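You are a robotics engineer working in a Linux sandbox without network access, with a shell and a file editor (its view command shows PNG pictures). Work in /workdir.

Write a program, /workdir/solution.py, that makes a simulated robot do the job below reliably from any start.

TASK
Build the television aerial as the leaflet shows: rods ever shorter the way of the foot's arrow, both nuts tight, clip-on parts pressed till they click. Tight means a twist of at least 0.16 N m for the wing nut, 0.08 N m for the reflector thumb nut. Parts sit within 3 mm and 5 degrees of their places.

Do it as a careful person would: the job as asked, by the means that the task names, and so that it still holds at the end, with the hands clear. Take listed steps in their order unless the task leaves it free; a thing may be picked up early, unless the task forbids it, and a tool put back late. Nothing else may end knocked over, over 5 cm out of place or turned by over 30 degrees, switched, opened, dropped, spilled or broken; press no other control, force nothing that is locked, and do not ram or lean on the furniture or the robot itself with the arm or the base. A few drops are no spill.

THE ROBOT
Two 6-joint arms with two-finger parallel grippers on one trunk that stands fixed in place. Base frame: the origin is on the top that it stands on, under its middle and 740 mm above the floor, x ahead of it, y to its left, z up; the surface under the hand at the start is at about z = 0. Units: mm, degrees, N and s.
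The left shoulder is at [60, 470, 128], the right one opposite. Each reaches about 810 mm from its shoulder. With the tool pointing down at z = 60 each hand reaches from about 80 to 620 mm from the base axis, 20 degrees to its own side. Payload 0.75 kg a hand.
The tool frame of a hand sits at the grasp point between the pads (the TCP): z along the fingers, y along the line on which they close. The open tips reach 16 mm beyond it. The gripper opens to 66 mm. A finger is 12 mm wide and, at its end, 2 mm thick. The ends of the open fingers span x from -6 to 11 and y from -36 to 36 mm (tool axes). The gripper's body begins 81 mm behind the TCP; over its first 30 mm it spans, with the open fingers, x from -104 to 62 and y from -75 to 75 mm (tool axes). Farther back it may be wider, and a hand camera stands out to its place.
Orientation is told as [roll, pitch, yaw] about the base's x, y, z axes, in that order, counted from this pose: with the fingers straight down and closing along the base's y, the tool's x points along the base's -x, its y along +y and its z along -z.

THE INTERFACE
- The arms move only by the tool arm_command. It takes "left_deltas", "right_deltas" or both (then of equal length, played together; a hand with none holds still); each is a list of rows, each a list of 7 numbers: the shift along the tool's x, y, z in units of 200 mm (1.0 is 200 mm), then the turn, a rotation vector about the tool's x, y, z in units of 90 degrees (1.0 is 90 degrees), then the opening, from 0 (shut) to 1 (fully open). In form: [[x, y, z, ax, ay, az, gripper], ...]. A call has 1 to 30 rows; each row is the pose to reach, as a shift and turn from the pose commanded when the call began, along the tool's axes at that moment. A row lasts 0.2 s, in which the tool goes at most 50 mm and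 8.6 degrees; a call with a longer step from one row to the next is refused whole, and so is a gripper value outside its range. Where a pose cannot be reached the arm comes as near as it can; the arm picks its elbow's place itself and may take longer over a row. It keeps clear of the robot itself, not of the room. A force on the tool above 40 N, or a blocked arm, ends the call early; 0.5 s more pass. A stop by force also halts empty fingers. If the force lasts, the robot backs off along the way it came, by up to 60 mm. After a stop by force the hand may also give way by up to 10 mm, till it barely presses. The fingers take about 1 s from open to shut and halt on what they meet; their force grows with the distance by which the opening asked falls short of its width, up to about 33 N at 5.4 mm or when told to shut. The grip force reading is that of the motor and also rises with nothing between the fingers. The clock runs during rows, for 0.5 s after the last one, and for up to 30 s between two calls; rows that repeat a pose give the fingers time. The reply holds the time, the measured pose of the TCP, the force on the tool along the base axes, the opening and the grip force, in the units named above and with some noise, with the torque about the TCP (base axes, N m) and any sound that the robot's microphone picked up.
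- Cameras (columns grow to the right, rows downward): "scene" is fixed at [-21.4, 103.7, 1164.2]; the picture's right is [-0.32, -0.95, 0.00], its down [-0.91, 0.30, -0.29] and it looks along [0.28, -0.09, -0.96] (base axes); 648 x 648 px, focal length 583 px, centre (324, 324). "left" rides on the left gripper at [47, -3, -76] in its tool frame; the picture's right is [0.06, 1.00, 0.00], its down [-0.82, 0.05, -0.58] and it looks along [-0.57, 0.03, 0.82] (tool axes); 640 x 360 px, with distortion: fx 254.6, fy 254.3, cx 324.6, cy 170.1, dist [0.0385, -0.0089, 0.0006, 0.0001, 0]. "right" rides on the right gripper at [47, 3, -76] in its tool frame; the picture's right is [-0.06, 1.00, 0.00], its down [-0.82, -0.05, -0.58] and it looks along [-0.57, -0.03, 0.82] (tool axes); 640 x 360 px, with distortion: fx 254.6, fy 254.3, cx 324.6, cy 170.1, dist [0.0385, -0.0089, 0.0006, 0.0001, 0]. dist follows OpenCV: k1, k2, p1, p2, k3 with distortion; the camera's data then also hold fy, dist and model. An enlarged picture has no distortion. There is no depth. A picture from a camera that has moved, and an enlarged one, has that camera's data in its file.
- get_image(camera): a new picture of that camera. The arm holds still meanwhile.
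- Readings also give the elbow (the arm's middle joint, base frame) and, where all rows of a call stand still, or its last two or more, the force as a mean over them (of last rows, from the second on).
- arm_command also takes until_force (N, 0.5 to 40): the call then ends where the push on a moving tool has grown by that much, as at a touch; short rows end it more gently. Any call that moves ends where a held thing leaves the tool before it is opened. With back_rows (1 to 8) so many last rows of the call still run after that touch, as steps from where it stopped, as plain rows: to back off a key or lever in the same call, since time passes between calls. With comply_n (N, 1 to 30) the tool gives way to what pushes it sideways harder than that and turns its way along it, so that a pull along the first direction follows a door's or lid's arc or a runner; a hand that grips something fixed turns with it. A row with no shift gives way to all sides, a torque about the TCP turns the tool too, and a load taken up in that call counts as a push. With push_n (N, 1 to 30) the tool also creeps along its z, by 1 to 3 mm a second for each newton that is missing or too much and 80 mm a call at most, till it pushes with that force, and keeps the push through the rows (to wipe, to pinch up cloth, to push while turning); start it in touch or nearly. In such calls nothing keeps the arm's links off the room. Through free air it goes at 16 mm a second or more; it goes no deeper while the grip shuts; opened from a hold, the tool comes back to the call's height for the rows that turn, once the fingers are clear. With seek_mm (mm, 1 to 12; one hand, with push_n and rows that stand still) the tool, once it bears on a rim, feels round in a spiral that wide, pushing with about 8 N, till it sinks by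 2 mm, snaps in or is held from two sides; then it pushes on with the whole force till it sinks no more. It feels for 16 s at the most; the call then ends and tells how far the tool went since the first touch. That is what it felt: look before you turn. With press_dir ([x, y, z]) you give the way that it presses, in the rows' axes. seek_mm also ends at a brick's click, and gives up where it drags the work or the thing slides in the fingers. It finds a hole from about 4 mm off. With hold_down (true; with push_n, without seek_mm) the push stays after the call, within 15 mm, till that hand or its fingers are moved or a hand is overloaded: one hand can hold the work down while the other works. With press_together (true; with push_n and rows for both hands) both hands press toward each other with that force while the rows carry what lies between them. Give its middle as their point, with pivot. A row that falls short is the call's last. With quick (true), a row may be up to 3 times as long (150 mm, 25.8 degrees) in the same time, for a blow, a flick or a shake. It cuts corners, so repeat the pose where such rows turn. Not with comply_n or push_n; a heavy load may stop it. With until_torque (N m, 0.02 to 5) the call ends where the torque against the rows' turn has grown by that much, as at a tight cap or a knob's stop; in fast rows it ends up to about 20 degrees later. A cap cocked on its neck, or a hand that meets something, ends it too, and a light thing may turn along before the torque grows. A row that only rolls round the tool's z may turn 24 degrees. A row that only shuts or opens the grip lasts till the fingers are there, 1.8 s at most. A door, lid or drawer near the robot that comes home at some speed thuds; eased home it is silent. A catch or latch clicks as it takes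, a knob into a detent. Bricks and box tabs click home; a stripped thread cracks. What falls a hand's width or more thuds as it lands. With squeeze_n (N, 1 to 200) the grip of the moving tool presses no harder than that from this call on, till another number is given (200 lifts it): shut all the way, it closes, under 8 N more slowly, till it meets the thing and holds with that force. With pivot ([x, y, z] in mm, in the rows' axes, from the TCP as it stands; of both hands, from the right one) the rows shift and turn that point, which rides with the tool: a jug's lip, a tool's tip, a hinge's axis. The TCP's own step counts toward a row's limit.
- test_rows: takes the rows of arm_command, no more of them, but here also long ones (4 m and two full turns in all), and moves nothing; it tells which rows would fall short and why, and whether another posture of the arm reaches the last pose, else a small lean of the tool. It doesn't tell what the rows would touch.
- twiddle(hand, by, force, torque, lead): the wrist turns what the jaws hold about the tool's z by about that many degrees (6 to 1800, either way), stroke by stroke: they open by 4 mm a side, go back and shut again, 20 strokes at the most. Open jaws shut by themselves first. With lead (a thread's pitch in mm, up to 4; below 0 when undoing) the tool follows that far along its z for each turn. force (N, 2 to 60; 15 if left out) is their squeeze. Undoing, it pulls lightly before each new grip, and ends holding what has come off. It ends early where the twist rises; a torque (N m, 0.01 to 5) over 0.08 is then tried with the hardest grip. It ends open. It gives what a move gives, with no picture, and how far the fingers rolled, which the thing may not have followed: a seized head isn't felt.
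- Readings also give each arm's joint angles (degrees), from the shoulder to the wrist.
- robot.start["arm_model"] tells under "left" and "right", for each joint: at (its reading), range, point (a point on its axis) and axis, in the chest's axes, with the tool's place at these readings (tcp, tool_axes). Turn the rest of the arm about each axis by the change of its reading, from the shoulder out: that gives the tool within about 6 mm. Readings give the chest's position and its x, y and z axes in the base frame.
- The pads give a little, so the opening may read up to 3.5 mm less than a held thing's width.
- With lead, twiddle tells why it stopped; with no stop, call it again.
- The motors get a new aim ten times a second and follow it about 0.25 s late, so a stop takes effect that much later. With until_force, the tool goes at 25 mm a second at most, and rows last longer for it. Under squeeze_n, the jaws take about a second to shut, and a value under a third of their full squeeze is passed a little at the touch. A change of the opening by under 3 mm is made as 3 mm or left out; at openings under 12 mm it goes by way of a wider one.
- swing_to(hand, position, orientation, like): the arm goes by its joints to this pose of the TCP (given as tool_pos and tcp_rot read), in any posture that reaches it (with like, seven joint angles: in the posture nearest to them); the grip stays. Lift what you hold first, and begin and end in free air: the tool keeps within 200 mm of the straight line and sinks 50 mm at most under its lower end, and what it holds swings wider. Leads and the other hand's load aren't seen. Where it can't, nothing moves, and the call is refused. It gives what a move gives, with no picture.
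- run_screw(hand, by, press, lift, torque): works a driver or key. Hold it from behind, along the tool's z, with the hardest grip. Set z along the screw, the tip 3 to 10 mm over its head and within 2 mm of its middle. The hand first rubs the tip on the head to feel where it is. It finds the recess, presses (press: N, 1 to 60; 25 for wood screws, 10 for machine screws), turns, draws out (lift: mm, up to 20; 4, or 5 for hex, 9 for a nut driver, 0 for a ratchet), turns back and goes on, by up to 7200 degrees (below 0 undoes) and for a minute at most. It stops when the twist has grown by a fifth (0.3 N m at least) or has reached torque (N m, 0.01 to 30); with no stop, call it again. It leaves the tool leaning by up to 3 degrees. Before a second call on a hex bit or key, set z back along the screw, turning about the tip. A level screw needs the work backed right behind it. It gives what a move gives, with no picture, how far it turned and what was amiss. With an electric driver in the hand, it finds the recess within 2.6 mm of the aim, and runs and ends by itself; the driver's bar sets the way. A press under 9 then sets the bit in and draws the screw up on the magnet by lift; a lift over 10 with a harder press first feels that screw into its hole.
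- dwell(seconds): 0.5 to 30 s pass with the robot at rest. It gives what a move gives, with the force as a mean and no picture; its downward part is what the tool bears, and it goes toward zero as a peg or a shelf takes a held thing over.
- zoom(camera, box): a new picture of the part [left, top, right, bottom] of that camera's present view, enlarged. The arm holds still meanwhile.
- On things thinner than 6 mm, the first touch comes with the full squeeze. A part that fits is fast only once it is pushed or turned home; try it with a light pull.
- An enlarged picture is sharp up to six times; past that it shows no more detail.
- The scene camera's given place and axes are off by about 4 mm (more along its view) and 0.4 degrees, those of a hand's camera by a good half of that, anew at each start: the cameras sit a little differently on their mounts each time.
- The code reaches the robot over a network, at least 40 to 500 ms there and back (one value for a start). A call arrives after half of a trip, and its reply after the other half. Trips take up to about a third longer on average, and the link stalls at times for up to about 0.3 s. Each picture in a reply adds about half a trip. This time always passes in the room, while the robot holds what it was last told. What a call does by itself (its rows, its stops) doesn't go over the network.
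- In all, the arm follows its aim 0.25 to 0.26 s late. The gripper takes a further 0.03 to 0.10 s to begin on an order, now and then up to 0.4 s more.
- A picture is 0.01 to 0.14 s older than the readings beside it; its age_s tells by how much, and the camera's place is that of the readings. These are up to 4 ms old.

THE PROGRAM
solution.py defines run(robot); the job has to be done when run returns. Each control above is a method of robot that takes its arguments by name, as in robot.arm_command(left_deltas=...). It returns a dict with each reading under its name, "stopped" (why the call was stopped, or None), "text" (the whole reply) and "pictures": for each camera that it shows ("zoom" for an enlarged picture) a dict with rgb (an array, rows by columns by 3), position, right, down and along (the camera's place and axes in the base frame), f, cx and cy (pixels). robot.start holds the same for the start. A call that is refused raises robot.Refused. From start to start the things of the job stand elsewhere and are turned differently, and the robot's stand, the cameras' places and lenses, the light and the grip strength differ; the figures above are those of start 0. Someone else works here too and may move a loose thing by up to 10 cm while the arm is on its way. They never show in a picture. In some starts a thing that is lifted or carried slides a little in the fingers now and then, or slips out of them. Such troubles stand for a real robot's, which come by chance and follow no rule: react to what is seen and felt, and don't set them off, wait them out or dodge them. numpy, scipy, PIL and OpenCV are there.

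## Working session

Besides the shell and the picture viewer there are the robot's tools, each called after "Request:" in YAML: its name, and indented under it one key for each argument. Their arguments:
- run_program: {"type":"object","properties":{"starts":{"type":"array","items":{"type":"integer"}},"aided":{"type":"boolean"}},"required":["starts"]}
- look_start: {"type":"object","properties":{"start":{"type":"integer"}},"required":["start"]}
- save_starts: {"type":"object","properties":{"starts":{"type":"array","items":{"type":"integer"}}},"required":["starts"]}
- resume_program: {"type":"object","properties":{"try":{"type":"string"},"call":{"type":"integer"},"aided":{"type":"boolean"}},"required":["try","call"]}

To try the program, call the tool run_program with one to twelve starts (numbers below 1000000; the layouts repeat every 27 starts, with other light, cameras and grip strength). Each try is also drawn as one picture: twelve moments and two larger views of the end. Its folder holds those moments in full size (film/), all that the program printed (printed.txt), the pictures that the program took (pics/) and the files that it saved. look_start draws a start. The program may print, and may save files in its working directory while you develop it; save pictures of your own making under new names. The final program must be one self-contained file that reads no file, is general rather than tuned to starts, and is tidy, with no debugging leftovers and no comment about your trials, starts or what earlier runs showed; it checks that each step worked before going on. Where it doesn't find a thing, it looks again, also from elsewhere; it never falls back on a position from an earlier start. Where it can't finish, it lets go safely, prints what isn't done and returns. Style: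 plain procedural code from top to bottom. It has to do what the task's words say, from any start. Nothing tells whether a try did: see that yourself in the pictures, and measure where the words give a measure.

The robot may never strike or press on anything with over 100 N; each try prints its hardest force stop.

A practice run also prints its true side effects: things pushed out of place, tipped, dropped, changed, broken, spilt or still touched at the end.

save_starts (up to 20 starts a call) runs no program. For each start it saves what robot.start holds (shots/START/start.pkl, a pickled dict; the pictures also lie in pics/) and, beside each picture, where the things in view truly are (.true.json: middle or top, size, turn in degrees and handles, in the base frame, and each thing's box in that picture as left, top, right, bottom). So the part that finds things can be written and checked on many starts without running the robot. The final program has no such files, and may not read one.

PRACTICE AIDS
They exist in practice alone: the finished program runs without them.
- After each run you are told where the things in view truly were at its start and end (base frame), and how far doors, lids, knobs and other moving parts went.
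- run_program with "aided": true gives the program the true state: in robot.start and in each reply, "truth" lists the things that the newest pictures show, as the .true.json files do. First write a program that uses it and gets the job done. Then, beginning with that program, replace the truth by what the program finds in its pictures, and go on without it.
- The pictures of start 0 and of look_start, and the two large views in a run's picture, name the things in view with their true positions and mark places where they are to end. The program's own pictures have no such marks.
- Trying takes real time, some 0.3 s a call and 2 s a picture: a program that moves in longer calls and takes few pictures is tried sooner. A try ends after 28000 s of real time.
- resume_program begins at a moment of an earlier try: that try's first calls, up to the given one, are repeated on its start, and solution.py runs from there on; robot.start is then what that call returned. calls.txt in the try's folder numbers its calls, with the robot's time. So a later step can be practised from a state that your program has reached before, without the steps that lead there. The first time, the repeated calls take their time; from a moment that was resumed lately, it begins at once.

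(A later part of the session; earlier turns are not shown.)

```bash
cd /workdir && cat src/50_arm* src/60_look*
```

```text
# ---------------------------------------------------------------- moving the arms
# Poses are true ones in the room; joint angles are as the motors read them.

RIG = {"heard": ""}
FULL_WIDTH = 66.0
PAD = np.array([3.0, 0.0, 16.0])   # the middle of the fingers' ends, in the tool's frame
REST = np.array([-8.0, -42.0, 122.0, 0.0, 95.0, 0.0])
STIFFNESS = np.array([43.0, 265.0, 227.0, 10.0, 37.0, 10.4])  # N m per radian
MODEL_SPREAD = np.array([3.0] * 6 + [0.5] * 3 + [12, 12, 2, 0.2, 0.2, 0.4] + [2, 2, 2, 0.3, 0.3, 0.3])


class Trouble(Exception):
    """A step has not worked."""


def small_pose(six):
    return pose(six[:3], cv2.Rodrigues(np.radians(six[3:]))[0])


def joint_errors(model, q):
    """What the joints truly stand at beyond their readings: a fixed part, and a droop under the arm's weight."""
    upper, fore = np.sin(np.radians(q[..., 1] + 11)), np.sin(np.radians(q[..., 1] + q[..., 2]))
    tool, none = np.sin(np.radians(q[..., 1] + q[..., 2] + q[..., 4])), np.zeros_like(upper)
    droop = [none, model[6] * (0.6 * upper + 0.4 * fore), model[7] * fore, none, model[8] * tool, none]
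    return model[:6] + np.stack(droop, -1)


def modelled_pose(hand, q, model):
    return small_pose(model[9:15]) @ links(hand, q + joint_errors(model, q))[-1] @ small_pose(model[15:])


def pose_for(hand, q):
    return ARM[hand]["trim"] @ modelled_pose(hand, q, ARM[hand]["model"])


def joints_for(hand, T):
    model = ARM[hand]["model"]
    q = posture(hand, inv(ARM[hand]["trim"] @ small_pose(model[9:15])) @ T @ inv(small_pose(model[15:])))
    return q - joint_errors(model, q - joint_errors(model, q))


def update_pose(hand):
    arm = ARM[hand]
    arm["T"] = pose_for(hand, arm["q"])
    if arm["held"]:
        WORLD[arm["held"]]["T"] = arm["T"] @ arm["grip"]


def forget_trim(hand):
    """Drops the correction that the camera has given to the hand's pose: it holds only near where it was measured."""
    ARM[hand]["trim"] = np.eye(4)
    update_pose(hand)


def take_readings(reply):
    RIG["heard"] += str(reply.get("heard", ""))
    for hand, arm in ARM.items():
        arm["q"] = posture(hand, tool_pose(reply[hand + "_tool_pos"], reply[hand + "_tcp_rot"]))
        arm["width"] = reply[hand + "_grip_width"]
        arm["force"] = np.array(reply.get(hand + "_mean force", reply[hand + "_wrist_force"]))
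        arm["torque"] = np.array(reply[hand + "_ft_torque"])
        update_pose(hand)
    return reply


def connect(robot):
    RIG["robot"] = robot
    for arm in ARM.values():
        arm.update(model=np.zeros(len(MODEL_SPREAD)),   # the errors of its joints, its stand and its tool
                   samples=[],                          # the measured camera poses that the model is fitted to
                   trim=np.eye(4),                      # what the camera has last added to the modelled pose
                   bias=np.zeros(6),                    # how far the joints come to rest beyond their command
                   held=None, hold=None,                # the part in the fingers, and the way it was to be held
                   among=None,                          # the fingers' opening while they are down among things
                   opening=FULL_WIDTH)
    take_readings(robot.start)
    for hand, arm in ARM.items():
        lose_command(hand)
        arm["mount"] = inv(arm["T"]) @ camera_pose(robot.start["pictures"][hand])
    RIG["arms at start"] = arm_bodies("left") + arm_bodies("right") + fixtures()


def command_for(hand, q, way=0):
    """The command at which the joints come to rest at q, after turning this way (-1, 0 or 1 each) against friction."""
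    reach = np.sin(np.radians(q[1] + 11))
    sag = np.array([0, 0.58 + 0.9 * reach, 0.37, 0, 0.05, 0])
    sticking = np.array([0.17, 0.46 + 0.58 * reach, 0.37, 0.16, 0.16, 0.17])
    return q - sag - ARM[hand]["bias"] + sticking * way


def lose_command(hand):
    """After a stop or a feeling move, the arm's command is only known to be near where the arm stands."""
    arm = ARM[hand]
    arm.update(goal=arm["q"], sent=command_for(hand, arm["q"]), known=False)


def row_for(start, T, opening):
    step = inv(start) @ T
    return [*(step[:3, 3] / 200), *(rotvec(step) / (np.pi / 2)), opening / FULL_WIDTH]


def play(hand, commands, **options):
    """Sends joint commands as rows of tool poses, with rows in between where a step is too long."""
    arm = ARM[hand]
    while len(commands):
        start, rows = links(hand, arm["sent"])[-1], []
        q, T = arm["sent"], start
        while len(commands) and len(rows) < 30 and gap(start, T)[1] < 150:
            mm, degrees = gap(T, links(hand, commands[0])[-1])
            only_roll = np.allclose(q[:5], commands[0][:5])
            parts = int(max(mm / 40, degrees / (22 if only_roll or options.get("quick") else 7.5))) + 1
            q = q + (commands[0] - q) / parts
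            commands = commands[1:] if parts == 1 else commands
            T = links(hand, q)[-1]
            rows.append(row_for(start, T, arm["opening"]))
        reply = take_readings(RIG["robot"].arm_command(**{hand + "_deltas": rows}, **options))
        arm["sent"] = q
        if reply["stopped"]:
            lose_command(hand)
            raise Trouble(f"the {hand} arm was stopped: {reply['stopped']}")


def leading(hand, postures):
    """Commands that take the joints through the postures, each a little ahead by what friction holds back."""
    turned, way, commands = ARM[hand]["q"], np.zeros(6), []
    for q in postures:
        moved = np.abs(q - turned) > (0.06, 0.15, 0.15, 0.1, 0.12, 0.1)
        way, turned = np.where(moved, np.sign(q - turned), way), np.where(moved, q, turned)
        commands.append(command_for(hand, q, way))
    return commands


def follow(hand, postures, free=True):
    """Goes through the postures and eases off at the end, so that the joints do not creep on."""
    arm, commands = ARM[hand], leading(hand, postures)
    arm["goal"] = postures[-1]
    play(hand, commands + commands[-1:] * 2 + [command_for(hand, postures[-1])])
    miss = arm["q"] - postures[-1]
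    if free and arm["known"]:
        arm["bias"] = arm["bias"] + 0.1 * np.clip(miss, -0.4, 0.4)
    elif free:
        arm["sent"] = arm["sent"] + 0.6 * np.clip(miss, -1.5, 1.5)


def line_postures(hand, start, end, pace):
    mm, degrees = gap(start, end)
    count = int(max(mm, 4 * degrees) / pace) + 1
    return list(joints_for(hand, np.array([between(start, end, (i + 1) / count) for i in range(count)])))


def move(hand, T, pace=8.0, free=True):
    """Goes to T in a straight line, at pace mm a row; free tells that nothing is touched there."""
    postures = line_postures(hand, pose_for(hand, ARM[hand]["goal"]), T, pace)
    if joint_room(np.array(postures)).min() < -4:
        raise Trouble(f"the {hand} arm does not reach that far")
    follow(hand, postures, free)


def settle(hand, T, within, free=True):
    """Goes to T, and again while the fingertips miss it by more than so many mm along the tool's axes."""
    for tries in range(6):
        miss = apply(inv(T) @ ARM[hand]["T"], PAD) - PAD
        if tries == 5 or np.all(np.abs(miss) < within) and gap(T, ARM[hand]["T"])[1] < 2.5:
            return miss
        if tries == 2:
            regain_command(hand)
        move(hand, T, 3.0, free)


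def set_fingers(hand, width, **options):
    arm, width = ARM[hand], float(np.clip(width, 0, FULL_WIDTH))
    if width != arm["opening"] or width > arm["width"] + 5:
        arm["opening"] = width
        play(hand, [arm["sent"]] * 2, **options)


def regain_command(hand):
    """Tells the arm anew which pose to hold, since commands that build on each other drift."""
    arm = ARM[hand]
    q = command_for(hand, arm["q"])
    T = links(hand, q)[-1]
    try:
        reply = take_readings(RIG["robot"].swing_to(hand=hand, position=T[:3, 3].tolist(), like=np.insert(q, 2, 0).tolist(),
                                                    orientation=tool_angles(T).tolist()))
    except RIG["robot"].Refused:
        return
    arm.update(goal=arm["q"], sent=q, known=not reply["stopped"])


def guard_allows(hand, T, back):
    """Near the robot's own body, asks whether the arm would go to T, coming along its fingers from so far back."""
    if clearance(finger_bodies(T, 30) + [body_at(T, PALM)], robot_stands(), 90) >= 90:
        return True
    ends = [command_for(hand, joints_for(hand, T @ pose(-mm * EZ))) for mm in (back, -8)]
    postures = np.vstack([np.linspace(ARM[hand]["sent"], raised(hand, ends[0], 110, -50), 11), ends])
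    poses = links(hand, postures)[-1]
    rows = np.array([row_for(poses[0], T, 30) for T in poses[1:]])
    for before, row in zip(rows, rows[1:]):
        row[3:6] = min(row[3:6], row[3:6] - 4 * unit(row[3:6]), key=lambda turn: np.linalg.norm(turn - before[3:6]))
    try:
        short = RIG["robot"].test_rows(**{hand + "_deltas": rows.tolist()}).get(hand + " hand would fall short", "")
    except RIG["robot"].Refused:
        return False
    return "other arm" in short or not any(row in short.split("(")[0] for row in ("11", "12"))


def joint_line(hand, a, b, spacing):
    """Postures from a to b, so close that no part of the hand or its load goes further than spacing."""
    arm = ARM[hand]
    lever = max(110, WORLD[arm["held"]]["shape"]["radius"]) if arm["held"] else 110
    poses = links(hand, np.linspace(a, b, 5))[-1]
    length = sum(mm + lever * np.radians(degrees) for mm, degrees in map(gap, poses, poses[1:]))
    return np.linspace(a, b, int(length / spacing) + 2)[1:]


def arm_at(hand, q):
    """The fingers, the palm and the two links of the arm in this posture, and then what it holds."""
    arm, T = ARM[hand], pose_for(hand, q)
    load = [body_at(T @ arm["grip"], SHAPES[arm["held"]])] if arm["held"] else []
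    return finger_bodies(T, arm["width"]) + [body_at(T, PALM)] + link_bodies(hand, q) + load


def others_arm(hand):
    return arm_at(OTHER[hand], ARM[OTHER[hand]]["q"])


def posture_is_free(hand, q, room):
    """Whether the arm and its load keep so far from all things, and twice as far from the other arm."""
    obstacles, mine = standing() + fixtures(), arm_at(hand, q)
    load = mine[5:]
    return (keeps_clear(hand, q, mine[2]["T"], ARM[hand]["width"], obstacles, room, room)
            and clearance(mine, others_arm(hand), 2 * room) >= 2 * room
            and (not load or lowest(load[0]) >= room and clearance(load, obstacles + mine[3:5], room) >= room))


def route_is_free(hand, route, ends, margin):
    """Whether the arm keeps the margin all the way; near the ends (poses of the tool) less will do."""
    qs = np.vstack([joint_line(hand, a, b, 14) for a, b in zip(route, route[1:])])
    poses = pose_for(hand, qs)
    for i in np.argsort(np.arange(1, len(qs) + 1) * 0.618 % 1):
        from_end = min(mm + 2 * degrees for mm, degrees in (gap(poses[i], end) for end in ends))
        if from_end > 3 and not posture_is_free(hand, qs[i], min(margin, 0.5 + 0.2 * from_end)):
            return False
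    return True


def raised(hand, q, rise, inward):
    """The posture with the wrist higher and nearer to the shoulder, and the tool as level as it was."""
    T = links(hand, q)[-1]
    toward = unit((SHOULDER[hand] - T[:3, 3]) * [1, 1, 0])
    return np.clip(posture(hand, shifted(T, rise * EZ + inward * toward)), JOINT_RANGE[:, 0] + 1, JOINT_RANGE[:, 1] - 1)


def explored_route(hand, start, end, tries):
    """Grows a tree of free moves from either end, till the two can be joined."""
    trees, ends, dice = ([[start]], [[end]]), pose_for(hand, np.array([start, end])), np.random.default_rng(0)
    weights = np.array([1, 1, 1, 0.5, 0.5, 0.35])
    for _ in range(tries):
        aim = start + dice.random(6) * (end - start) + dice.normal(size=6) * 22 / weights
        aim, ways = np.clip(aim, JOINT_RANGE[:, 0] + 1, JOINT_RANGE[:, 1] - 1), []
        for tree in trees:
            way = min(tree, key=lambda way: np.linalg.norm((aim - way[-1]) * weights))
            step = aim - way[-1]
            q = way[-1] + step * min(1, dice.uniform(5, 35) / np.linalg.norm(step * weights))
            if route_is_free(hand, [way[-1], q], ends, 8):
                tree.append(way + [q])
            ways.append(tree[-1] if tree[-1][-1] is q else way)
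        if route_is_free(hand, [ways[0][-1], ways[1][-1]], ends, 8):
            return ways[0] + ways[1][::-1]
    return None


def find_route(hand, start, end, apart, tries):
    """Postures that lead from start to end: by the shortest of some plain detours, or else by exploring."""
    if (joint_room(end) <= 0 or clearance(arm_at(hand, end), others_arm(hand), apart) < apart
            or not posture_is_free(hand, end, 0.5)):
        return None
    detours = [(0, 0), (50, 0), (100, 30), (160, 70), (60, 100), (220, 140), (140, 200), (120, -70)]
    ups, downs = ([[raised(hand, q, *detour)] if any(detour) else [] for detour in detours] for q in (start, end))
    routes = [[start] + a + b + [end] for a, b in itertools.product(ups, downs)]
    routes += [[start] + a + [np.r_[a[0][:5], end[5]]] + b + [end] for a, b in zip(ups[1:], downs[1:])]
    routes += [[start] + a + [np.r_[b[0][:5], start[5]]] + b + [end] for a, b in zip(ups[1:], downs[1:])]
    routes.sort(key=lambda route: np.abs(np.diff(route, axis=0))[:, :3].sum())
    ends = pose_for(hand, np.array([start, end]))
    free = (route for margin in (22, 10) for route in routes if route_is_free(hand, route, ends, margin))
    return next(free, None) or explored_route(hand, start, end, tries)


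def try_travel(hand, T, tries=0, ask_for_way=True):
    """Takes the hand through free air to T; the other arm makes way if it has to. Tells whether there is a way."""
    arm, other = ARM[hand], OTHER[hand]
    end = joints_for(hand, T)
    if arm["known"] and np.abs(end - arm["goal"]).max() < 0.5:
        return True
    if np.linalg.norm(T[:3, 3] - arm["T"][:3, 3]) > 100:
        forget_trim(hand)
        end = joints_for(hand, T)
    may_ask = ask_for_way and not ARM[other]["held"] and not ARM[other]["among"] and not resting(other)
    route = may_ask and find_route(hand, arm["goal"], end, 50, 0)
    if not route and may_ask:
        try_travel(other, rest_pose(other), tries, False)
    route = route or find_route(hand, arm["goal"], end, 18, tries)
    if not route:
        return False
    regain_command(hand)
    postures = []
    for a, b in zip(route, route[1:]):
        shares = np.linspace(0, 1, len(joint_line(hand, a, b, 24 if arm["held"] else 32)) + 3)[1:]
        postures += [a + (b - a) * (0.5 - 0.5 * np.cos(np.pi * t)) for t in shares]
    follow(hand, postures)
    if np.abs(arm["q"] - end).max() > 4:
        lose_command(hand)
        raise Trouble(f"the {hand} arm has not arrived")
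    return True


def travel(hand, T):
    if not try_travel(hand, T, 400):
        raise Trouble(f"the {hand} arm has no free way")


def travel_to_any(hand, poses):
    """Takes the hand to the first of the poses to which there is a way, and opens it there. Tells whether there is one."""
    first, again = itertools.tee(itertools.islice((T for T in poses if guard_allows(hand, T, 0)), 6))
    arrived = any(try_travel(hand, T) for T in first) or any(try_travel(hand, T, 150) for T in itertools.islice(again, 2))
    if arrived:
        set_fingers(hand, FULL_WIDTH)
    return arrived


def rest_pose(hand):
    return modelled_pose(hand, REST, ARM[hand]["model"])


def resting(hand):
    return np.abs(ARM[hand]["goal"] - REST).max() < 3


def rest(hand):
    if not resting(hand):
        travel(hand, rest_pose(hand))


# ---------------------------------------------------------------- taking pictures

SCENE = {}   # the fixed camera
POOR_EYES = []   # places from which a hand's camera has not made things out
BENCH = np.array([(x, y, z) for x in (10, 620) for y in (-700, 600) for z in (0, 60)], float)


def zoom(camera, box):
    return RIG["robot"].zoom(camera=camera, box=[round(float(edge), 1) for edge in box])["pictures"]["zoom"]


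def scene_view():
    """The fixed camera's view of the bench, pieced together from enlarged pictures."""
    whole, scale, side = SCENE["picture"], 3, 216
    centre = np.array([whole["cx"], whole["cy"]])
    pixels = project({"f": whole["f"], "centre": centre}, apply(inv(SCENE["T"]), BENCH))
    low, high = np.clip(pixels.min(0), 0, 640).astype(int), np.clip(pixels.max(0) + 1, 8, 648).astype(int)
    hull, size = cv2.convexHull(pixels.astype(np.float32)), np.maximum(high - low, 8) * scale
    image = np.zeros((size[1], size[0], 3), np.uint8)
    for corner in itertools.product(*(np.minimum(range(a, max(b, a + 1), side), 648 - side) for a, b in zip(low, high))):
        square = np.float32(corner + side * np.array([(0, 0), (1, 0), (1, 1), (0, 1)]))
        if cv2.intersectConvexConvex(hull, square)[0] > 0:
            tile = zoom("scene", [*corner, *square[2]])
            gain = whole["f"] * scale / tile["f"]
            shift = (centre - low) * scale - 0.5 - gain * (np.array([tile["cx"], tile["cy"]]) - 0.5)
            cv2.warpAffine(tile["rgb"], np.c_[gain * np.eye(2), np.round(shift, 2)], tuple(size.tolist()), image,
                           cv2.INTER_NEAREST, cv2.BORDER_TRANSPARENT)
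    cx, cy = (centre - low) * scale
    view = make_view({"rgb": image, "f": whole["f"] * scale, "cx": cx, "cy": cy}, SCENE)
    return dict(view, area=(BENCH.min(0), BENCH.max(0)), blind=arm_bodies("left") + arm_bodies("right") + robot_stands())


def hand_camera(hand):
    arm = ARM[hand]
    return {"T": arm["T"] @ arm["mount"], "hand": hand, "q": arm["q"]}


def hand_view(camera, aim=None, size=None):
    """A hand camera's view of so many mm round the aim, or all that it sees."""
    box = [0, 0, 640, 360]
    if aim is not None:
        local = apply(inv(camera["T"]), aim)
        flat = local[:2] / max(local[2], 1)
        pixel = np.array([324.6, 170.1]) + 254.5 * flat * (1 + 0.035 * min(flat @ flat, 2))
        half = np.clip(0.5 * size * 254.5 / max(local[2], 1), 30, 180) * np.array([16 / 9, 1])
        pixel = np.clip(pixel, half, np.array([640, 360]) - half)
        box = [*(pixel - half), *(pixel + half)]
    return dict(make_view(zoom(camera["hand"], box), camera), blind=blind_spots(camera))


def blind_spots(camera):
    """What of the robot may hide things from a hand's camera; its own fingers go with the camera."""
    arm = ARM[camera["hand"]]
    fingers = finger_bodies(inv(arm["mount"]), arm["width"], FINGERS_SEEN)
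    other = arm_bodies(OTHER[camera["hand"]])
    return ([dict(body, rides=True, halo=1.0) for body in fingers]
            + [dict(body, halo=2.0) for body in other] + robot_stands())


def letdowns(eyes):
    """How often the view from about each of these places has been of no use."""
    return sum((np.linalg.norm(eyes - eye, axis=-1) < 55 for eye in POOR_EYES), np.zeros(eyes.shape[:-1]))


def viewpoints(hand, aim, distances, elevations, points=()):
    """The reachable tool poses from which the hand's camera sees the aim, and as many of the points as can be."""
    arm, poses = ARM[hand], []
    rays = [inv(arm["mount"] @ pose(R=rot(EX, pitch))) for pitch in ((8, 21) if len(points) else (8,))]
    for distance, elevation, azimuth, ray in itertools.product(distances, elevations, range(0, 360, 20), rays):
        back = rot(EZ, azimuth) @ rot(EY, -elevation) @ EX
        T = frame(aim + distance * back, rot(EZ, azimuth) @ EY, -back)
        poses.append(T @ joint_turn(2, np.arange(0, 360, 30)) @ ray)
    poses = np.concatenate(poses)
    qs = joints_for(hand, poses)
    poses, qs = poses[joint_room(qs) > 3], qs[joint_room(qs) > 3]
    cost = np.abs(qs - arm["q"]) @ [1, 1, 1, 0.5, 0.5, 0.2] + 8 * np.maximum(15 - joint_room(qs), 0) + 1.5 * np.abs(qs[:, 3])
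    cost += 250 * letdowns((poses @ arm["mount"])[:, :3, 3])
    if len(points):
        screens = [body for body in standing() + fixtures() if np.linalg.norm(middle(body) - aim) < 120 + body["shape"]["radius"]]
        shares = np.array([seen_share(hand, T, FULL_WIDTH, points, screens) for T in poses])
        good = shares > 0.55 * shares.max(initial=0)
        poses, cost = poses[good], (cost - 700 * shares)[good]
    return poses[np.argsort(cost)]


def seen_share(hand, T, width, points, screens):
    """Which share of the points the hand's camera would see with the tool at T."""
    camera = T @ ARM[hand]["mount"]
    local = apply(inv(camera), points)
    inside = np.all(np.abs(local[:, :2]) < local[:, 2:] * [1.05, 0.6], 1)
    return np.mean(inside & in_sight(camera[:3, 3], points, finger_bodies(T, width - 3, FINGERS_SEEN) + screens))


def in_sight(eye, points, bodies):
    free = np.ones(len(points), bool)
    for body in bodies:
        free &= ~hidden(points, eye, body, -0.3)
    return free


def go_and_look(hand, aim, distances=(270,), elevations=(70, 55), points=(), margin=30):
    """Takes the hand to where its camera sees the aim from above. Tells whether there is such a place."""
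    obstacles, mount = standing() + fixtures(), ARM[hand]["mount"]
    return travel_to_any(hand, (T for T in viewpoints(hand, aim, distances, elevations, points)
                                if T[2, 3] > 15 + 4 * margin and hand_fits(hand, T, FULL_WIDTH, obstacles, margin)
                                and in_sight((T @ mount)[:3, 3], np.array([aim + 30 * EZ]), fixtures()).all()))
```

```bash
cd /workdir && cat src/70_find*
```

```text
# ---------------------------------------------------------------- finding things whose place is not known
# A colour is a range of log(red / green), log(blue / green) and log brightness, in the light that makes the mat MAT.

MAT = np.array([-0.33, -0.14, 0.0], np.float32)
COLOURS = {"metal": ((-0.15, 0.05), (-0.12, 0.05), (-0.25, 2)), "grey": ((-0.08, 0.02), (-0.04, 0.04), (-0.15, 0.9)),
           "white": ((-0.08, 0.05), (-0.1, 0.03), (0.2, 2)), "black": ((-0.12, 0.05), (-0.06, 0.06), (-3, -0.35)),
           "dark": ((-0.1, 0.05), (-0.05, 0.08), (-3, -0.1)), "red": ((0.6, 2), (-0.25, 0.05), (-0.8, 0.4)),
           "orange": ((0.33, 0.8), (-1.1, -0.43), (-0.5, 0.5)), "yellow": ((-0.03, 0.2), (-2, -0.68), (-0.35, 0.7)),
           "green": ((-1.1, -0.5), (-0.8, -0.35), (-0.7, 0.3)), "blue": ((-0.7, -0.25), (0.38, 0.9), (-0.7, 0.3)),
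           "brass": ((-0.15, 0.3), (-1.1, -0.56), (-0.9, 0.8)), "board": ((-0.5, -0.28), (-0.55, -0.3), (-0.8, -0.17)),
           "mat": ((-0.4, -0.26), (-0.18, -0.1), (-0.35, 0.3)), "wood": ((0.05, 0.25), (-0.42, -0.22), (-0.5, 0.4)),
           "mixed": ((-0.5, 0.7), (-1, 0.1), (-2, 0.3))}
LABELS = {colour: i + 1 for i, colour in enumerate(COLOURS)}
LIGHT = {}   # camera -> how it shows the mat

UPRIGHT, UPTURNED, ON_SIDE, ON_END = np.eye(3), rot(EX, 180), rot(EX, 90), rot(EY, 90)
# For each part, in the order of the search: the colour and the point to look for, and the ways in which it may lie,
# each with the turn about the vertical after which it looks the same again.
LOOKS = {"foot": ("black", (0, 0, 30), [(rot(EZ, yaw), 90) for yaw in (0, 90, 180, 270)]),
         "dipole": ("black", (0, 0, 12), [(UPRIGHT, 180), (UPTURNED, 180), (ON_END, 360)]),
         "reflector": ("black", (-15, 0, 0), [(UPRIGHT, 360), (ON_END.T, 360), (rot(EY, 115), 360)]),
         "lid": ("grey", (0, 0, 0), [(UPRIGHT, 180), (UPTURNED, 180)]),
         "boom": ("metal", (0, 0, -7.5), [(UPRIGHT, 180)]),
         "mast": ("metal", (0, 0, 50), [(ON_SIDE, 360), (UPRIGHT, 180), (rot(EY, 77), 360)]),
         **{colour: (colour, (0, 0, 2), [(UPRIGHT, 180), (ON_END, 360), (rot(EY, 120), 360), (UPTURNED, 180)])
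            for colour in RODS},
         "balun": ("board", (0, 0, 2), [(UPRIGHT, 180), (rot(EX, 120), 360), (rot(EY, 116), 360)]),
         "clamp": ("metal", (0, 0, 0), [(UPRIGHT, 180), (UPTURNED, 180), (ON_SIDE, 360), (ON_END, 360)]),
         "wing nut": ("metal", (0, 0, 7), [(ON_SIDE, 360), (UPRIGHT, 180), (UPTURNED, 180), (rot(EX, 124), 360)]),
         "thumb nut": ("brass", (0, 0, 8), [(UPRIGHT, 1), (UPTURNED, 1), (ON_SIDE, 360)]),
         "cap": ("red", (0, 0, 8), [(UPRIGHT, 1), (UPTURNED, 1), (ON_SIDE, 360)])}
PLATES = ("mat", "dark", "wood")   # colours of faces on which things may lie


def tints(image):
    red, green, blue = np.moveaxis(np.log(image + 12), -1, 0)
    return np.stack([red - green, blue - green, np.log(image.mean(-1) + 12)], -1)


def likeness(tint, colour):
    low, high = np.array(COLOURS[colour], np.float32).T
    beyond = np.maximum(np.maximum(low - tint, tint - high), 0) / np.array([0.07, 0.07, 0.18], np.float32)
    return 1 / (1 + np.sum(beyond * beyond, -1)) ** 1.5


def in_front(corners):
    """The corners of what is left of a convex solid when all that is not well in front of the camera is cut off."""
    front, behind = corners[corners[:, 2] >= 20, None], corners[corners[:, 2] < 20]
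    cuts = front + (behind - front) * (front[..., 2:] - 20) / (front - behind)[..., 2:]
    return np.vstack([front[:, 0], cuts.reshape(-1, 3)])


def paint(view, bodies, skip=()):
    """A picture of the bodies in which each pixel holds the label of its colour."""
    canvas, back = np.zeros(view["size"][::-1], np.uint8), inv(view["camera"]["T"])
    for body in bodies:
        for solid in sorted(body["shape"]["solids"], key=lambda s: -s["size"]):
            corners = in_front(apply(back @ body["T"], solid["corners"]))
            if len(corners) and solid["colour"] not in skip:
                hull = cv2.convexHull(np.int32(16 * np.clip(project(view, corners), -3e4, 3e4)))
                cv2.fillConvexPoly(canvas, hull, LABELS[solid["colour"]], shift=4)
    return canvas


def light_of(view):
    """How the view shows the mat; where too little of it is in sight, as that camera last did."""
    name, tint = view["camera"].get("hand", "scene"), tints(view["image"][::5, ::5])
    if "board" in WORLD:
        mat = paint(view, [*WORLD.values(), *blind(view)])[::5, ::5] == LABELS["mat"]
        if mat.sum() > 400:
            LIGHT[name] = np.median(tint[mat], 0)
    green = tint[..., 0] + tint[..., 1]
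    return LIGHT.get(name, np.median(tint[green <= np.percentile(green, 20)], 0))


def free_pixels(level, known):
    return level["clear"] & (cv2.dilate(paint(level, known, PLATES), np.ones((3, 3))) == 0)


def level_view(view, low, high, scale, known=()):
    """The view as from the same eye looking straight down, of the bench from low to high at scale pixels a mm."""
    eye, down = view["camera"]["T"][:3, 3], UPTURNED
    out = {"camera": {"T": pose(eye, down)}, "f": scale * (eye[2] - 12), "faint": view["faint"], "scale": scale,
           "centre": scale * np.array([eye[0] - low[0], high[1] - eye[1]]),
           "size": np.int32(scale * np.subtract(high, low)[:2])}
    lenses = [np.array([[v["f"], 0, v["centre"][0]], [0, v["f"], v["centre"][1]], [0, 0, 1]]) for v in (view, out)]
    warp, size = lenses[1] @ down.T @ view["camera"]["T"][:3, :3] @ np.linalg.inv(lenses[0]), out["size"].tolist()
    if "light" not in view:
        view["light"] = light_of(view)
        view["clear"] = cv2.erode(np.uint8((paint(view, blind(view)) == 0) & view["image"].any(2)), np.ones((9, 9)))
    out["image"] = cv2.warpPerspective(view["image"], warp, size, borderMode=cv2.BORDER_REPLICATE)
    out["clear"] = cv2.warpPerspective(view["clear"], warp, size) > 0
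    out["free"] = free_pixels(out, known)
    out["tint"] = tints(out["image"]) - view["light"] + MAT
    coarse = cv2.resize(np.uint8(np.clip(128 + 80 * out["tint"], 0, 255)), None, fx=0.33 / scale, fy=0.33 / scale)
    ground = (np.float32(cv2.resize(cv2.medianBlur(coarse, 27), size)) - 128) / 80
    out["odd"] = np.minimum(np.linalg.norm((out["tint"] - ground) * np.float32([5, 5, 3]), axis=2), 1)
    return out


def support_height(points):
    """The height of the bench, a board or the foot's plate under each of the points."""
    height = np.zeros(len(points))
    for name in ("board", "tray", "foot"):
        if name in WORLD:
            plate = WORLD[name]["shape"]["solids"][0]["corners"].max(0)
            inside = np.all(np.abs(apply(inv(WORLD[name]["T"]), points)[:, :2]) < plate[:2], 1)
            height[inside] = WORLD[name]["T"][2, 3] + plate[2]
    return height


def laid_down(T, shape, eye, reach=np.inf):
    """The pose moved along the line of sight till the shape, or so much of it round its middle, rests on what is under it."""
    points = apply(T, shape["probes"][np.linalg.norm(shape["probes"] - shape["centre"], axis=1) < reach])
    ray = eye - apply(T, shape["centre"])
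    ground = support_height(points)
    rise = np.max(ground - points[:, 2]) if np.mean(ground > ground.min()) > 0.25 else ground.min() - points[:, 2].min()
    return shifted(T, ray / ray[2] * rise)


def slide(level, shape, T, reach, near=None):
    """Slides the shape over the level view by up to reach mm; gives the best score and pose.

    With near (a pixel), only what lies round that counts."""
    body, reach = body_at(T, shape), int(reach * level["scale"])
    if ("maps", id(shape)) not in level:
        wanted = {solid["colour"] for solid in shape["solids"]}
        colours = [np.where(level["free"], likeness(level["tint"], c), np.float32(0.25)) if c in wanted else None
                   for c in COLOURS]
        level["maps", id(shape)] = np.where(level["free"], edge_maps(level, 1), np.float32(0.25)), colours
    edges, colours = level["maps", id(shape)]
    _, pixels, normals, _ = outline(level, body, most=150 if near is None else 500, border=-reach)
    labels = paint(dict(level, f=level["f"] / 2, centre=level["centre"] / 2, size=level["size"] // 2), [body])
    inside = cv2.findNonZero(labels)
    inside = np.zeros((0, 2), int) if inside is None else inside.reshape(-1, 2)
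    if near is not None:
        keep = np.flatnonzero(np.linalg.norm(pixels - near, axis=1) < 36 * level["scale"])
        pixels, normals = pixels[keep[::1 + len(keep) // 70]], normals[keep[::1 + len(keep) // 70]]
        inside = inside[np.linalg.norm(2 * inside - near, axis=1) < 36 * level["scale"]]
    if len(pixels) < 8 or not len(inside):
        return 0, T
    found = labels[inside[:, 1], inside[:, 0]]
    groups = [inside[found == label] for label in np.unique(found)]
    inside = np.vstack([g[np.linspace(0, len(g) - 1, 6 + 30 * len(g) // len(inside)).astype(int)] for g in groups])
    scores = (0.6 * slide_scores(edges, directions(normals), pixels, reach, level["size"])
              + 0.4 * slide_scores(colours, labels[inside[:, 1], inside[:, 0]] - 1, 2 * inside, reach, level["size"]))
    v, u = np.unravel_index(np.argmax(scores), scores.shape)
    mm = (level["camera"]["T"][2, 3] - middle(body)[2]) / level["f"]
    return scores[v, u], shifted(T, mm * np.array([u - reach, reach - v, 0]))


def best_slide(level, shape, poses, reach):
    return max((slide(level, shape, T, reach) for T in poses), key=lambda result: result[0])


def turns_about(T, point, angles):
    return [pose(point, rot(EZ, angle)) @ pose(-point) @ T for angle in angles]


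def whole_boom(level, T):
    """From a pose that lies somewhere along the boom, the one that has both ends right."""
    for _ in range(2):
        T = best_slide(level, SHAPES["boom"], [T @ pose(EX * x) for x in range(-200, 201, 20)], 11)[1]
        score, T = best_slide(level, SHAPES["boom"], turns_about(T, T[:3, 3], np.arange(-3, 4) * 0.4), 4)
    return score, T


def guesses(view, name, spot, known):
    """The likeliest poses, with scores, of the part whose marked point shows near this spot of the bench."""
    _, anchor, rests = LOOKS[name]
    shape, eye, reach = SHAPES[name], view["camera"]["T"][:3, 3], 10
    large, half = shape["radius"] > 40, (2 if name == "boom" else 1.2) * shape["radius"] + reach + 35
    level = level_view(view, spot - half, spot + half, 1.0 if large else 1.5, known)
    near, found = project(level, apply(inv(level["camera"]["T"]), spot)) if large else None, []
    for rest, period in rests:
        starts = turns_about(pose(spot - rest @ anchor, rest), spot, range(0, period, 15))
        tries = [slide(level, shape, laid_down(T, shape, eye), reach, near) for T in starts]
        scores = np.array([score for score, _ in tries])
        peaks = np.flatnonzero((scores >= np.roll(scores, 1)) & (scores >= np.roll(scores, -1)) & (scores > 0.36))
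        for score, T in (tries[i] for i in peaks[np.argsort(-scores[peaks])][:2]):
            for step in (4, 1.3) if large else (5,):
                score, T = best_slide(level, shape, turns_about(T, apply(T, anchor), np.arange(-2, 3) * step), 5)
            found.append((score, T))
    if name == "boom" and found:
        return [whole_boom(level, max(found, key=lambda f: f[0])[1])]
    if name == "mast":
        found = [best_slide(level, shape, [T @ pose(EZ * z) for z in (-30, -15, 0, 15, 30)], 8) if T[2, 2] < 0.5 else (score, T)
                 for score, T in found + [(0, T @ pose(EZ * 100, UPTURNED)) for _, T in found]]
    return found


def seeds(level, name, count):
    """The spots of the bench that stand out most in the colour and size of the part, and by how much."""
    colour, scale = LOOKS[name][0], level["scale"]
    size = np.linalg.norm(np.ptp(np.vstack([s["corners"] for s in SHAPES[name]["solids"] if s["colour"] == colour]), axis=0))
    like = cv2.GaussianBlur(likeness(level["tint"], colour) * level["odd"] * level["free"], (0, 0), 2 * scale)
    _, patches, boxes, centres = cv2.connectedComponentsWithStats(np.uint8(like > 0.25))
    fitting = np.exp(-0.4 * np.abs(np.log(np.hypot(boxes[:, 2], boxes[:, 3]) / (scale * size)))) * (np.arange(len(boxes)) > 0)
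    strength = cv2.GaussianBlur(like, (0, 0), 4.5 * scale) * np.float32(fitting)[patches]
    rows, columns = np.nonzero(patches)
    off_centre = np.hypot(*((columns, rows) - centres[patches[rows, columns]].T))
    strength[rows, columns] *= 1 - 0.3 * np.tanh(off_centre / (scale * size))
    strength[paint(level, [WORLD[n] for n in ("tray", "foot") if n in WORLD and n != name]) > 0] *= 0.4
    out = []
    while len(out) < count and strength.max() > 0.05:
        v, u = np.unravel_index(np.argmax(strength), strength.shape)
        x, y = level["camera"]["T"][:2, 3] + ((u, v) - level["centre"]) * [1, -1] / scale
        out.append((strength[v, u], np.array([x, y, 12])))
        strength[patches == patches[v, u]] *= 0.6
        cv2.circle(strength, (int(u), int(v)), int(22 * scale), 0, -1)
    return out


def rest_tie(body):
    """A loose part lies on what is under it, about as flat as it does now; at a board's edge that is less sure."""
    up, points = np.abs(body["T"][2, :3]), apply(body["T"], body["shape"]["probes"])
    edge = np.ptp(support_height(points + 4 * np.sign(points - middle(body)))) > 1
    return tie(None, body, 6 - (2 if edge else 5) * up ** 8, 12 if edge else 4 + 6 * up)


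def best_views(views, body, known):
    """The views, one a camera and three at most, that show the body best."""
    if len(views) == 1:
        return views
    worth, chosen = [], {}
    for view in views:
        local = apply(inv(view["camera"]["T"]), middle(body))
        off = np.abs(project(view, local) - view["size"] / 2) - view["size"] / 2
        near = local[2] > 20 and off.max() * local[2] < body["shape"]["radius"] * view["f"]
        points = apply(body["T"], body["shape"]["probes"][::1 + len(body["shape"]["probes"]) // 40])
        pixels = project(view, apply(inv(view["camera"]["T"]), points))
        inside = points[np.all((pixels > 0) & (pixels < view["size"]), 1) & near]
        shown = in_sight(view["camera"]["T"][:3, 3], inside, [*known, *blind(view)]).sum() if len(inside) else 0
        worth.append(shown / len(points) * min(view["f"] / np.linalg.norm(local), 3))
    for i in np.argsort(worth)[::-1]:
        if worth[i] > 0.5 * max(worth):
            chosen.setdefault(id(views[i]["camera"]), views[i])
    return list(chosen.values())[:3]


def best_twin(views, body, known):
    """The boom either way round, on any face and slid along itself: the pose whose ends, pegs and stud the views bear out."""
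    shape, slides, options = body["shape"], np.arange(-30, 30.1, 0.5), []
    for yaw, roll in itertools.product((0, 180), (0, 90, 180, 270)):
        T, evidence = body["T"] @ pose(-7.5 * EZ, rot(EZ, yaw) @ rot(EX, roll)) @ pose(7.5 * EZ), np.zeros(len(slides))
        for view in views:
            index, _, normals, _ = outline(view, body_at(T, shape), known, 4000, border=-40)
            across = np.abs(shape["along"][index, 0]) < 0.7
            points = shape["points"][index[across]] + slides[:, None, None] * EX
            pixels = project(view, apply(inv(view["camera"]["T"]) @ T, points))
            sides = [np.clip(np.round(pixels + s * normals[across]), 0, view["size"] - 1).astype(int) for s in (-1.5, 1.5)]
            a, b = (view["image"][side[..., 1], side[..., 0]] for side in sides)
            contrast = np.linalg.norm(a - b, axis=2) / (1.5 * (a + b).mean(2) + 90)
            strength = contrast ** 2 / (contrast ** 2 + (2 * view["faint"]) ** 2)
            evidence += (strength * np.all((pixels > 2) & (pixels < view["size"] - 3), 2)).sum(1)
        options.append((evidence.max() - np.median(evidence), T @ pose(slides[np.argmax(evidence)] * EX)))
    return max(options, key=lambda option: option[0])[1]


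def colour_score(view, name, body, known):
    """How well the colours in and round the body's outline agree with it, and which share of it is in sight."""
    low = middle(body) - 1.3 * body["shape"]["radius"] - 35
    level = level_view(view, low, 2 * middle(body) - low, 1.0 if body["shape"]["radius"] > 40 else 1.5, known)
    labels, own = paint(level, [body]), LOOKS[name][0]
    likes = {colour: likeness(level["tint"][where], colour) for colour, label in LABELS.items()
             if (where := (labels == label) & level["free"]).any()}
    if own not in likes:
        return 0.0, 0.0
    ring = (cv2.dilate(labels, np.ones((11, 11))) > 0) & (cv2.dilate(labels, np.ones((5, 5))) == 0) & level["free"]
    spill = np.sum(likeness(level["tint"][ring], own) * level["odd"][ring]) / (1 + ring.sum())
    return (likes[own].mean() + np.concatenate([*likes.values()]).mean()) / 2 - spill, level["free"][labels > 0].mean()


def wrong_end(view, body):
    """Whether the end of the cap that faces the camera is the other one, as told by the dark of its bore."""
    T = inv(view["camera"]["T"]) @ body["T"]
    facing = unit(T[:3, 3]) @ T[:3, 2]
    rings = [apply(T, circle((0, 0, 0 if facing > 0 else 17), EZ, diameter, 12)) for diameter in (5, 13)]
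    pixels = [np.clip(project(view, ring), 0, view["size"] - 1).astype(int) for ring in rings]
    inner, outer = (view["image"][at[:, 1], at[:, 0]].mean() for at in pixels)
    return abs(facing) > 0.5 and (inner < 0.85 * outer) != (facing > 0)


def judge(views, name, T, known):
    """The part fitted to the views from this pose on, with how well its edges and colours agree with them."""
    body, eye = body_at(T, SHAPES[name], edges=0.0, colour=0.0, shown=0.0, seen=0, support=0.0), views[0]["camera"]["T"][:3, 3]
    body["T"] = laid_down(T, body["shape"], eye)
    views = best_views(views, body, known)
    if not views:
        return body
    fit(views, [body], [body], [rest_tie(body)], known, search=5 * (len(views) > 1), rounds=(9, 6))
    if name == "boom":
        body["T"] = best_twin(views, body, known)
    _, matches = fit(views, [body], [body], [rest_tie(body)], known, rounds=(4, 3), most=1500)
    if len(views) == 1:
        body["T"] = laid_down(body["T"], body["shape"], eye)
    if body["seen"] > 25:
        colours, shares = np.array([colour_score(view, name, body, known) for view in views]).T
        body.update(edges=min(np.concatenate([m["weight"] for m in matches]).mean(), body["support"] + 0.05), shown=shares.max(),
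                    colour=np.average(colours, weights=shares + 1e-6))
        body["edges"] -= 0.15 * (name == "cap" and wrong_end(views[0], body))
    return body


def recognise(views, name, spots, known, also=()):
    """The best fit of the part near any of the spots, each of which goes with a view; or None."""
    found = sorted((g for view, spot in spots for g in guesses(view, name, spot, known)), key=lambda g: -g[0])
    poses = [*also] + [T for score, T in found[:6] if score > max(0.4, found[0][0] - 0.15)]
    bodies = [judge(views, name, T, known) for T in poses]
    if name == "reflector" and bodies:   # its post and bars look the same with the channel on the other side
        bodies.append(judge(views, name, max(bodies, key=lambda body: body["edges"])["T"] @ pose(-68 * EX, rot(EZ, 180)), known))
    for body in bodies:
        rivals = max(b["seen"] for b in bodies if np.linalg.norm(middle(b) - middle(body)) < 20 + 0.5 * b["shape"]["radius"])
        body["score"] = body["edges"] + 0.5 * body["colour"]
        body["rank"] = body["score"] + 0.2 * body["shown"] - 0.6 * (body["edges"] - 0.3) * (1 - body["seen"] / max(rivals, 1))
    return max(bodies, key=lambda body: body["rank"], default=None)


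def find_fixtures(view):
    """Finds the kit's board, the tray of leads and the leaflet, and corrects the fixed camera's pose by the board."""
    level = level_view(view, (-150, -1150), (850, 900), 0.4)
    T = best_slide(level, SHAPES["board"], [pose((340, 0, 0), rot(EZ, yaw)) for yaw in range(-100, -79, 2)], 330)[1]
    given, results = SCENE["T"], []
    for along in range(-168, 169, 8):   # its long edges do not tell where its ends are
        SCENE["T"], board = given, body_at(T @ pose(along * EX), SHAPES["board"])
        fit([view], [board], [board, SCENE], [tie(None, SCENE, 5, 0.5), tie(None, board, (9, 9, 0.01), (0.01, 0.01, 2))],
            rounds=(14, 8, 4, 3), most=600)
        results.append((board["support"] - 0.03 * np.tanh(abs(along) / 8), board, SCENE["T"]))
    _, board, SCENE["T"] = max(results, key=lambda result: result[0])
    WORLD["board"] = board
    if board["matched"] < 0.4:
        raise Trouble("the kit's board is not in sight")
    del view["light"]
    whole = dict(make_view(SCENE["picture"], SCENE), blind=RIG["arms at start"])
    level = level_view(whole, (-150, -1150), (1250, 900), 0.4)
    for name, places in (("tray", [(584, 0, 0)]), ("leaflet", [(x, 185, 0) for x in range(-160, 161, 40)])):
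        T = best_slide(level, SHAPES[name], [board["T"] @ pose(place) for place in places], 30)[1]
        body = WORLD[name] = body_at(T, SHAPES[name])
        fit([view, whole], [body], [body], [tie(None, body, (20, 20, 0.01), (0.01, 0.01, 3))], search=15)
```

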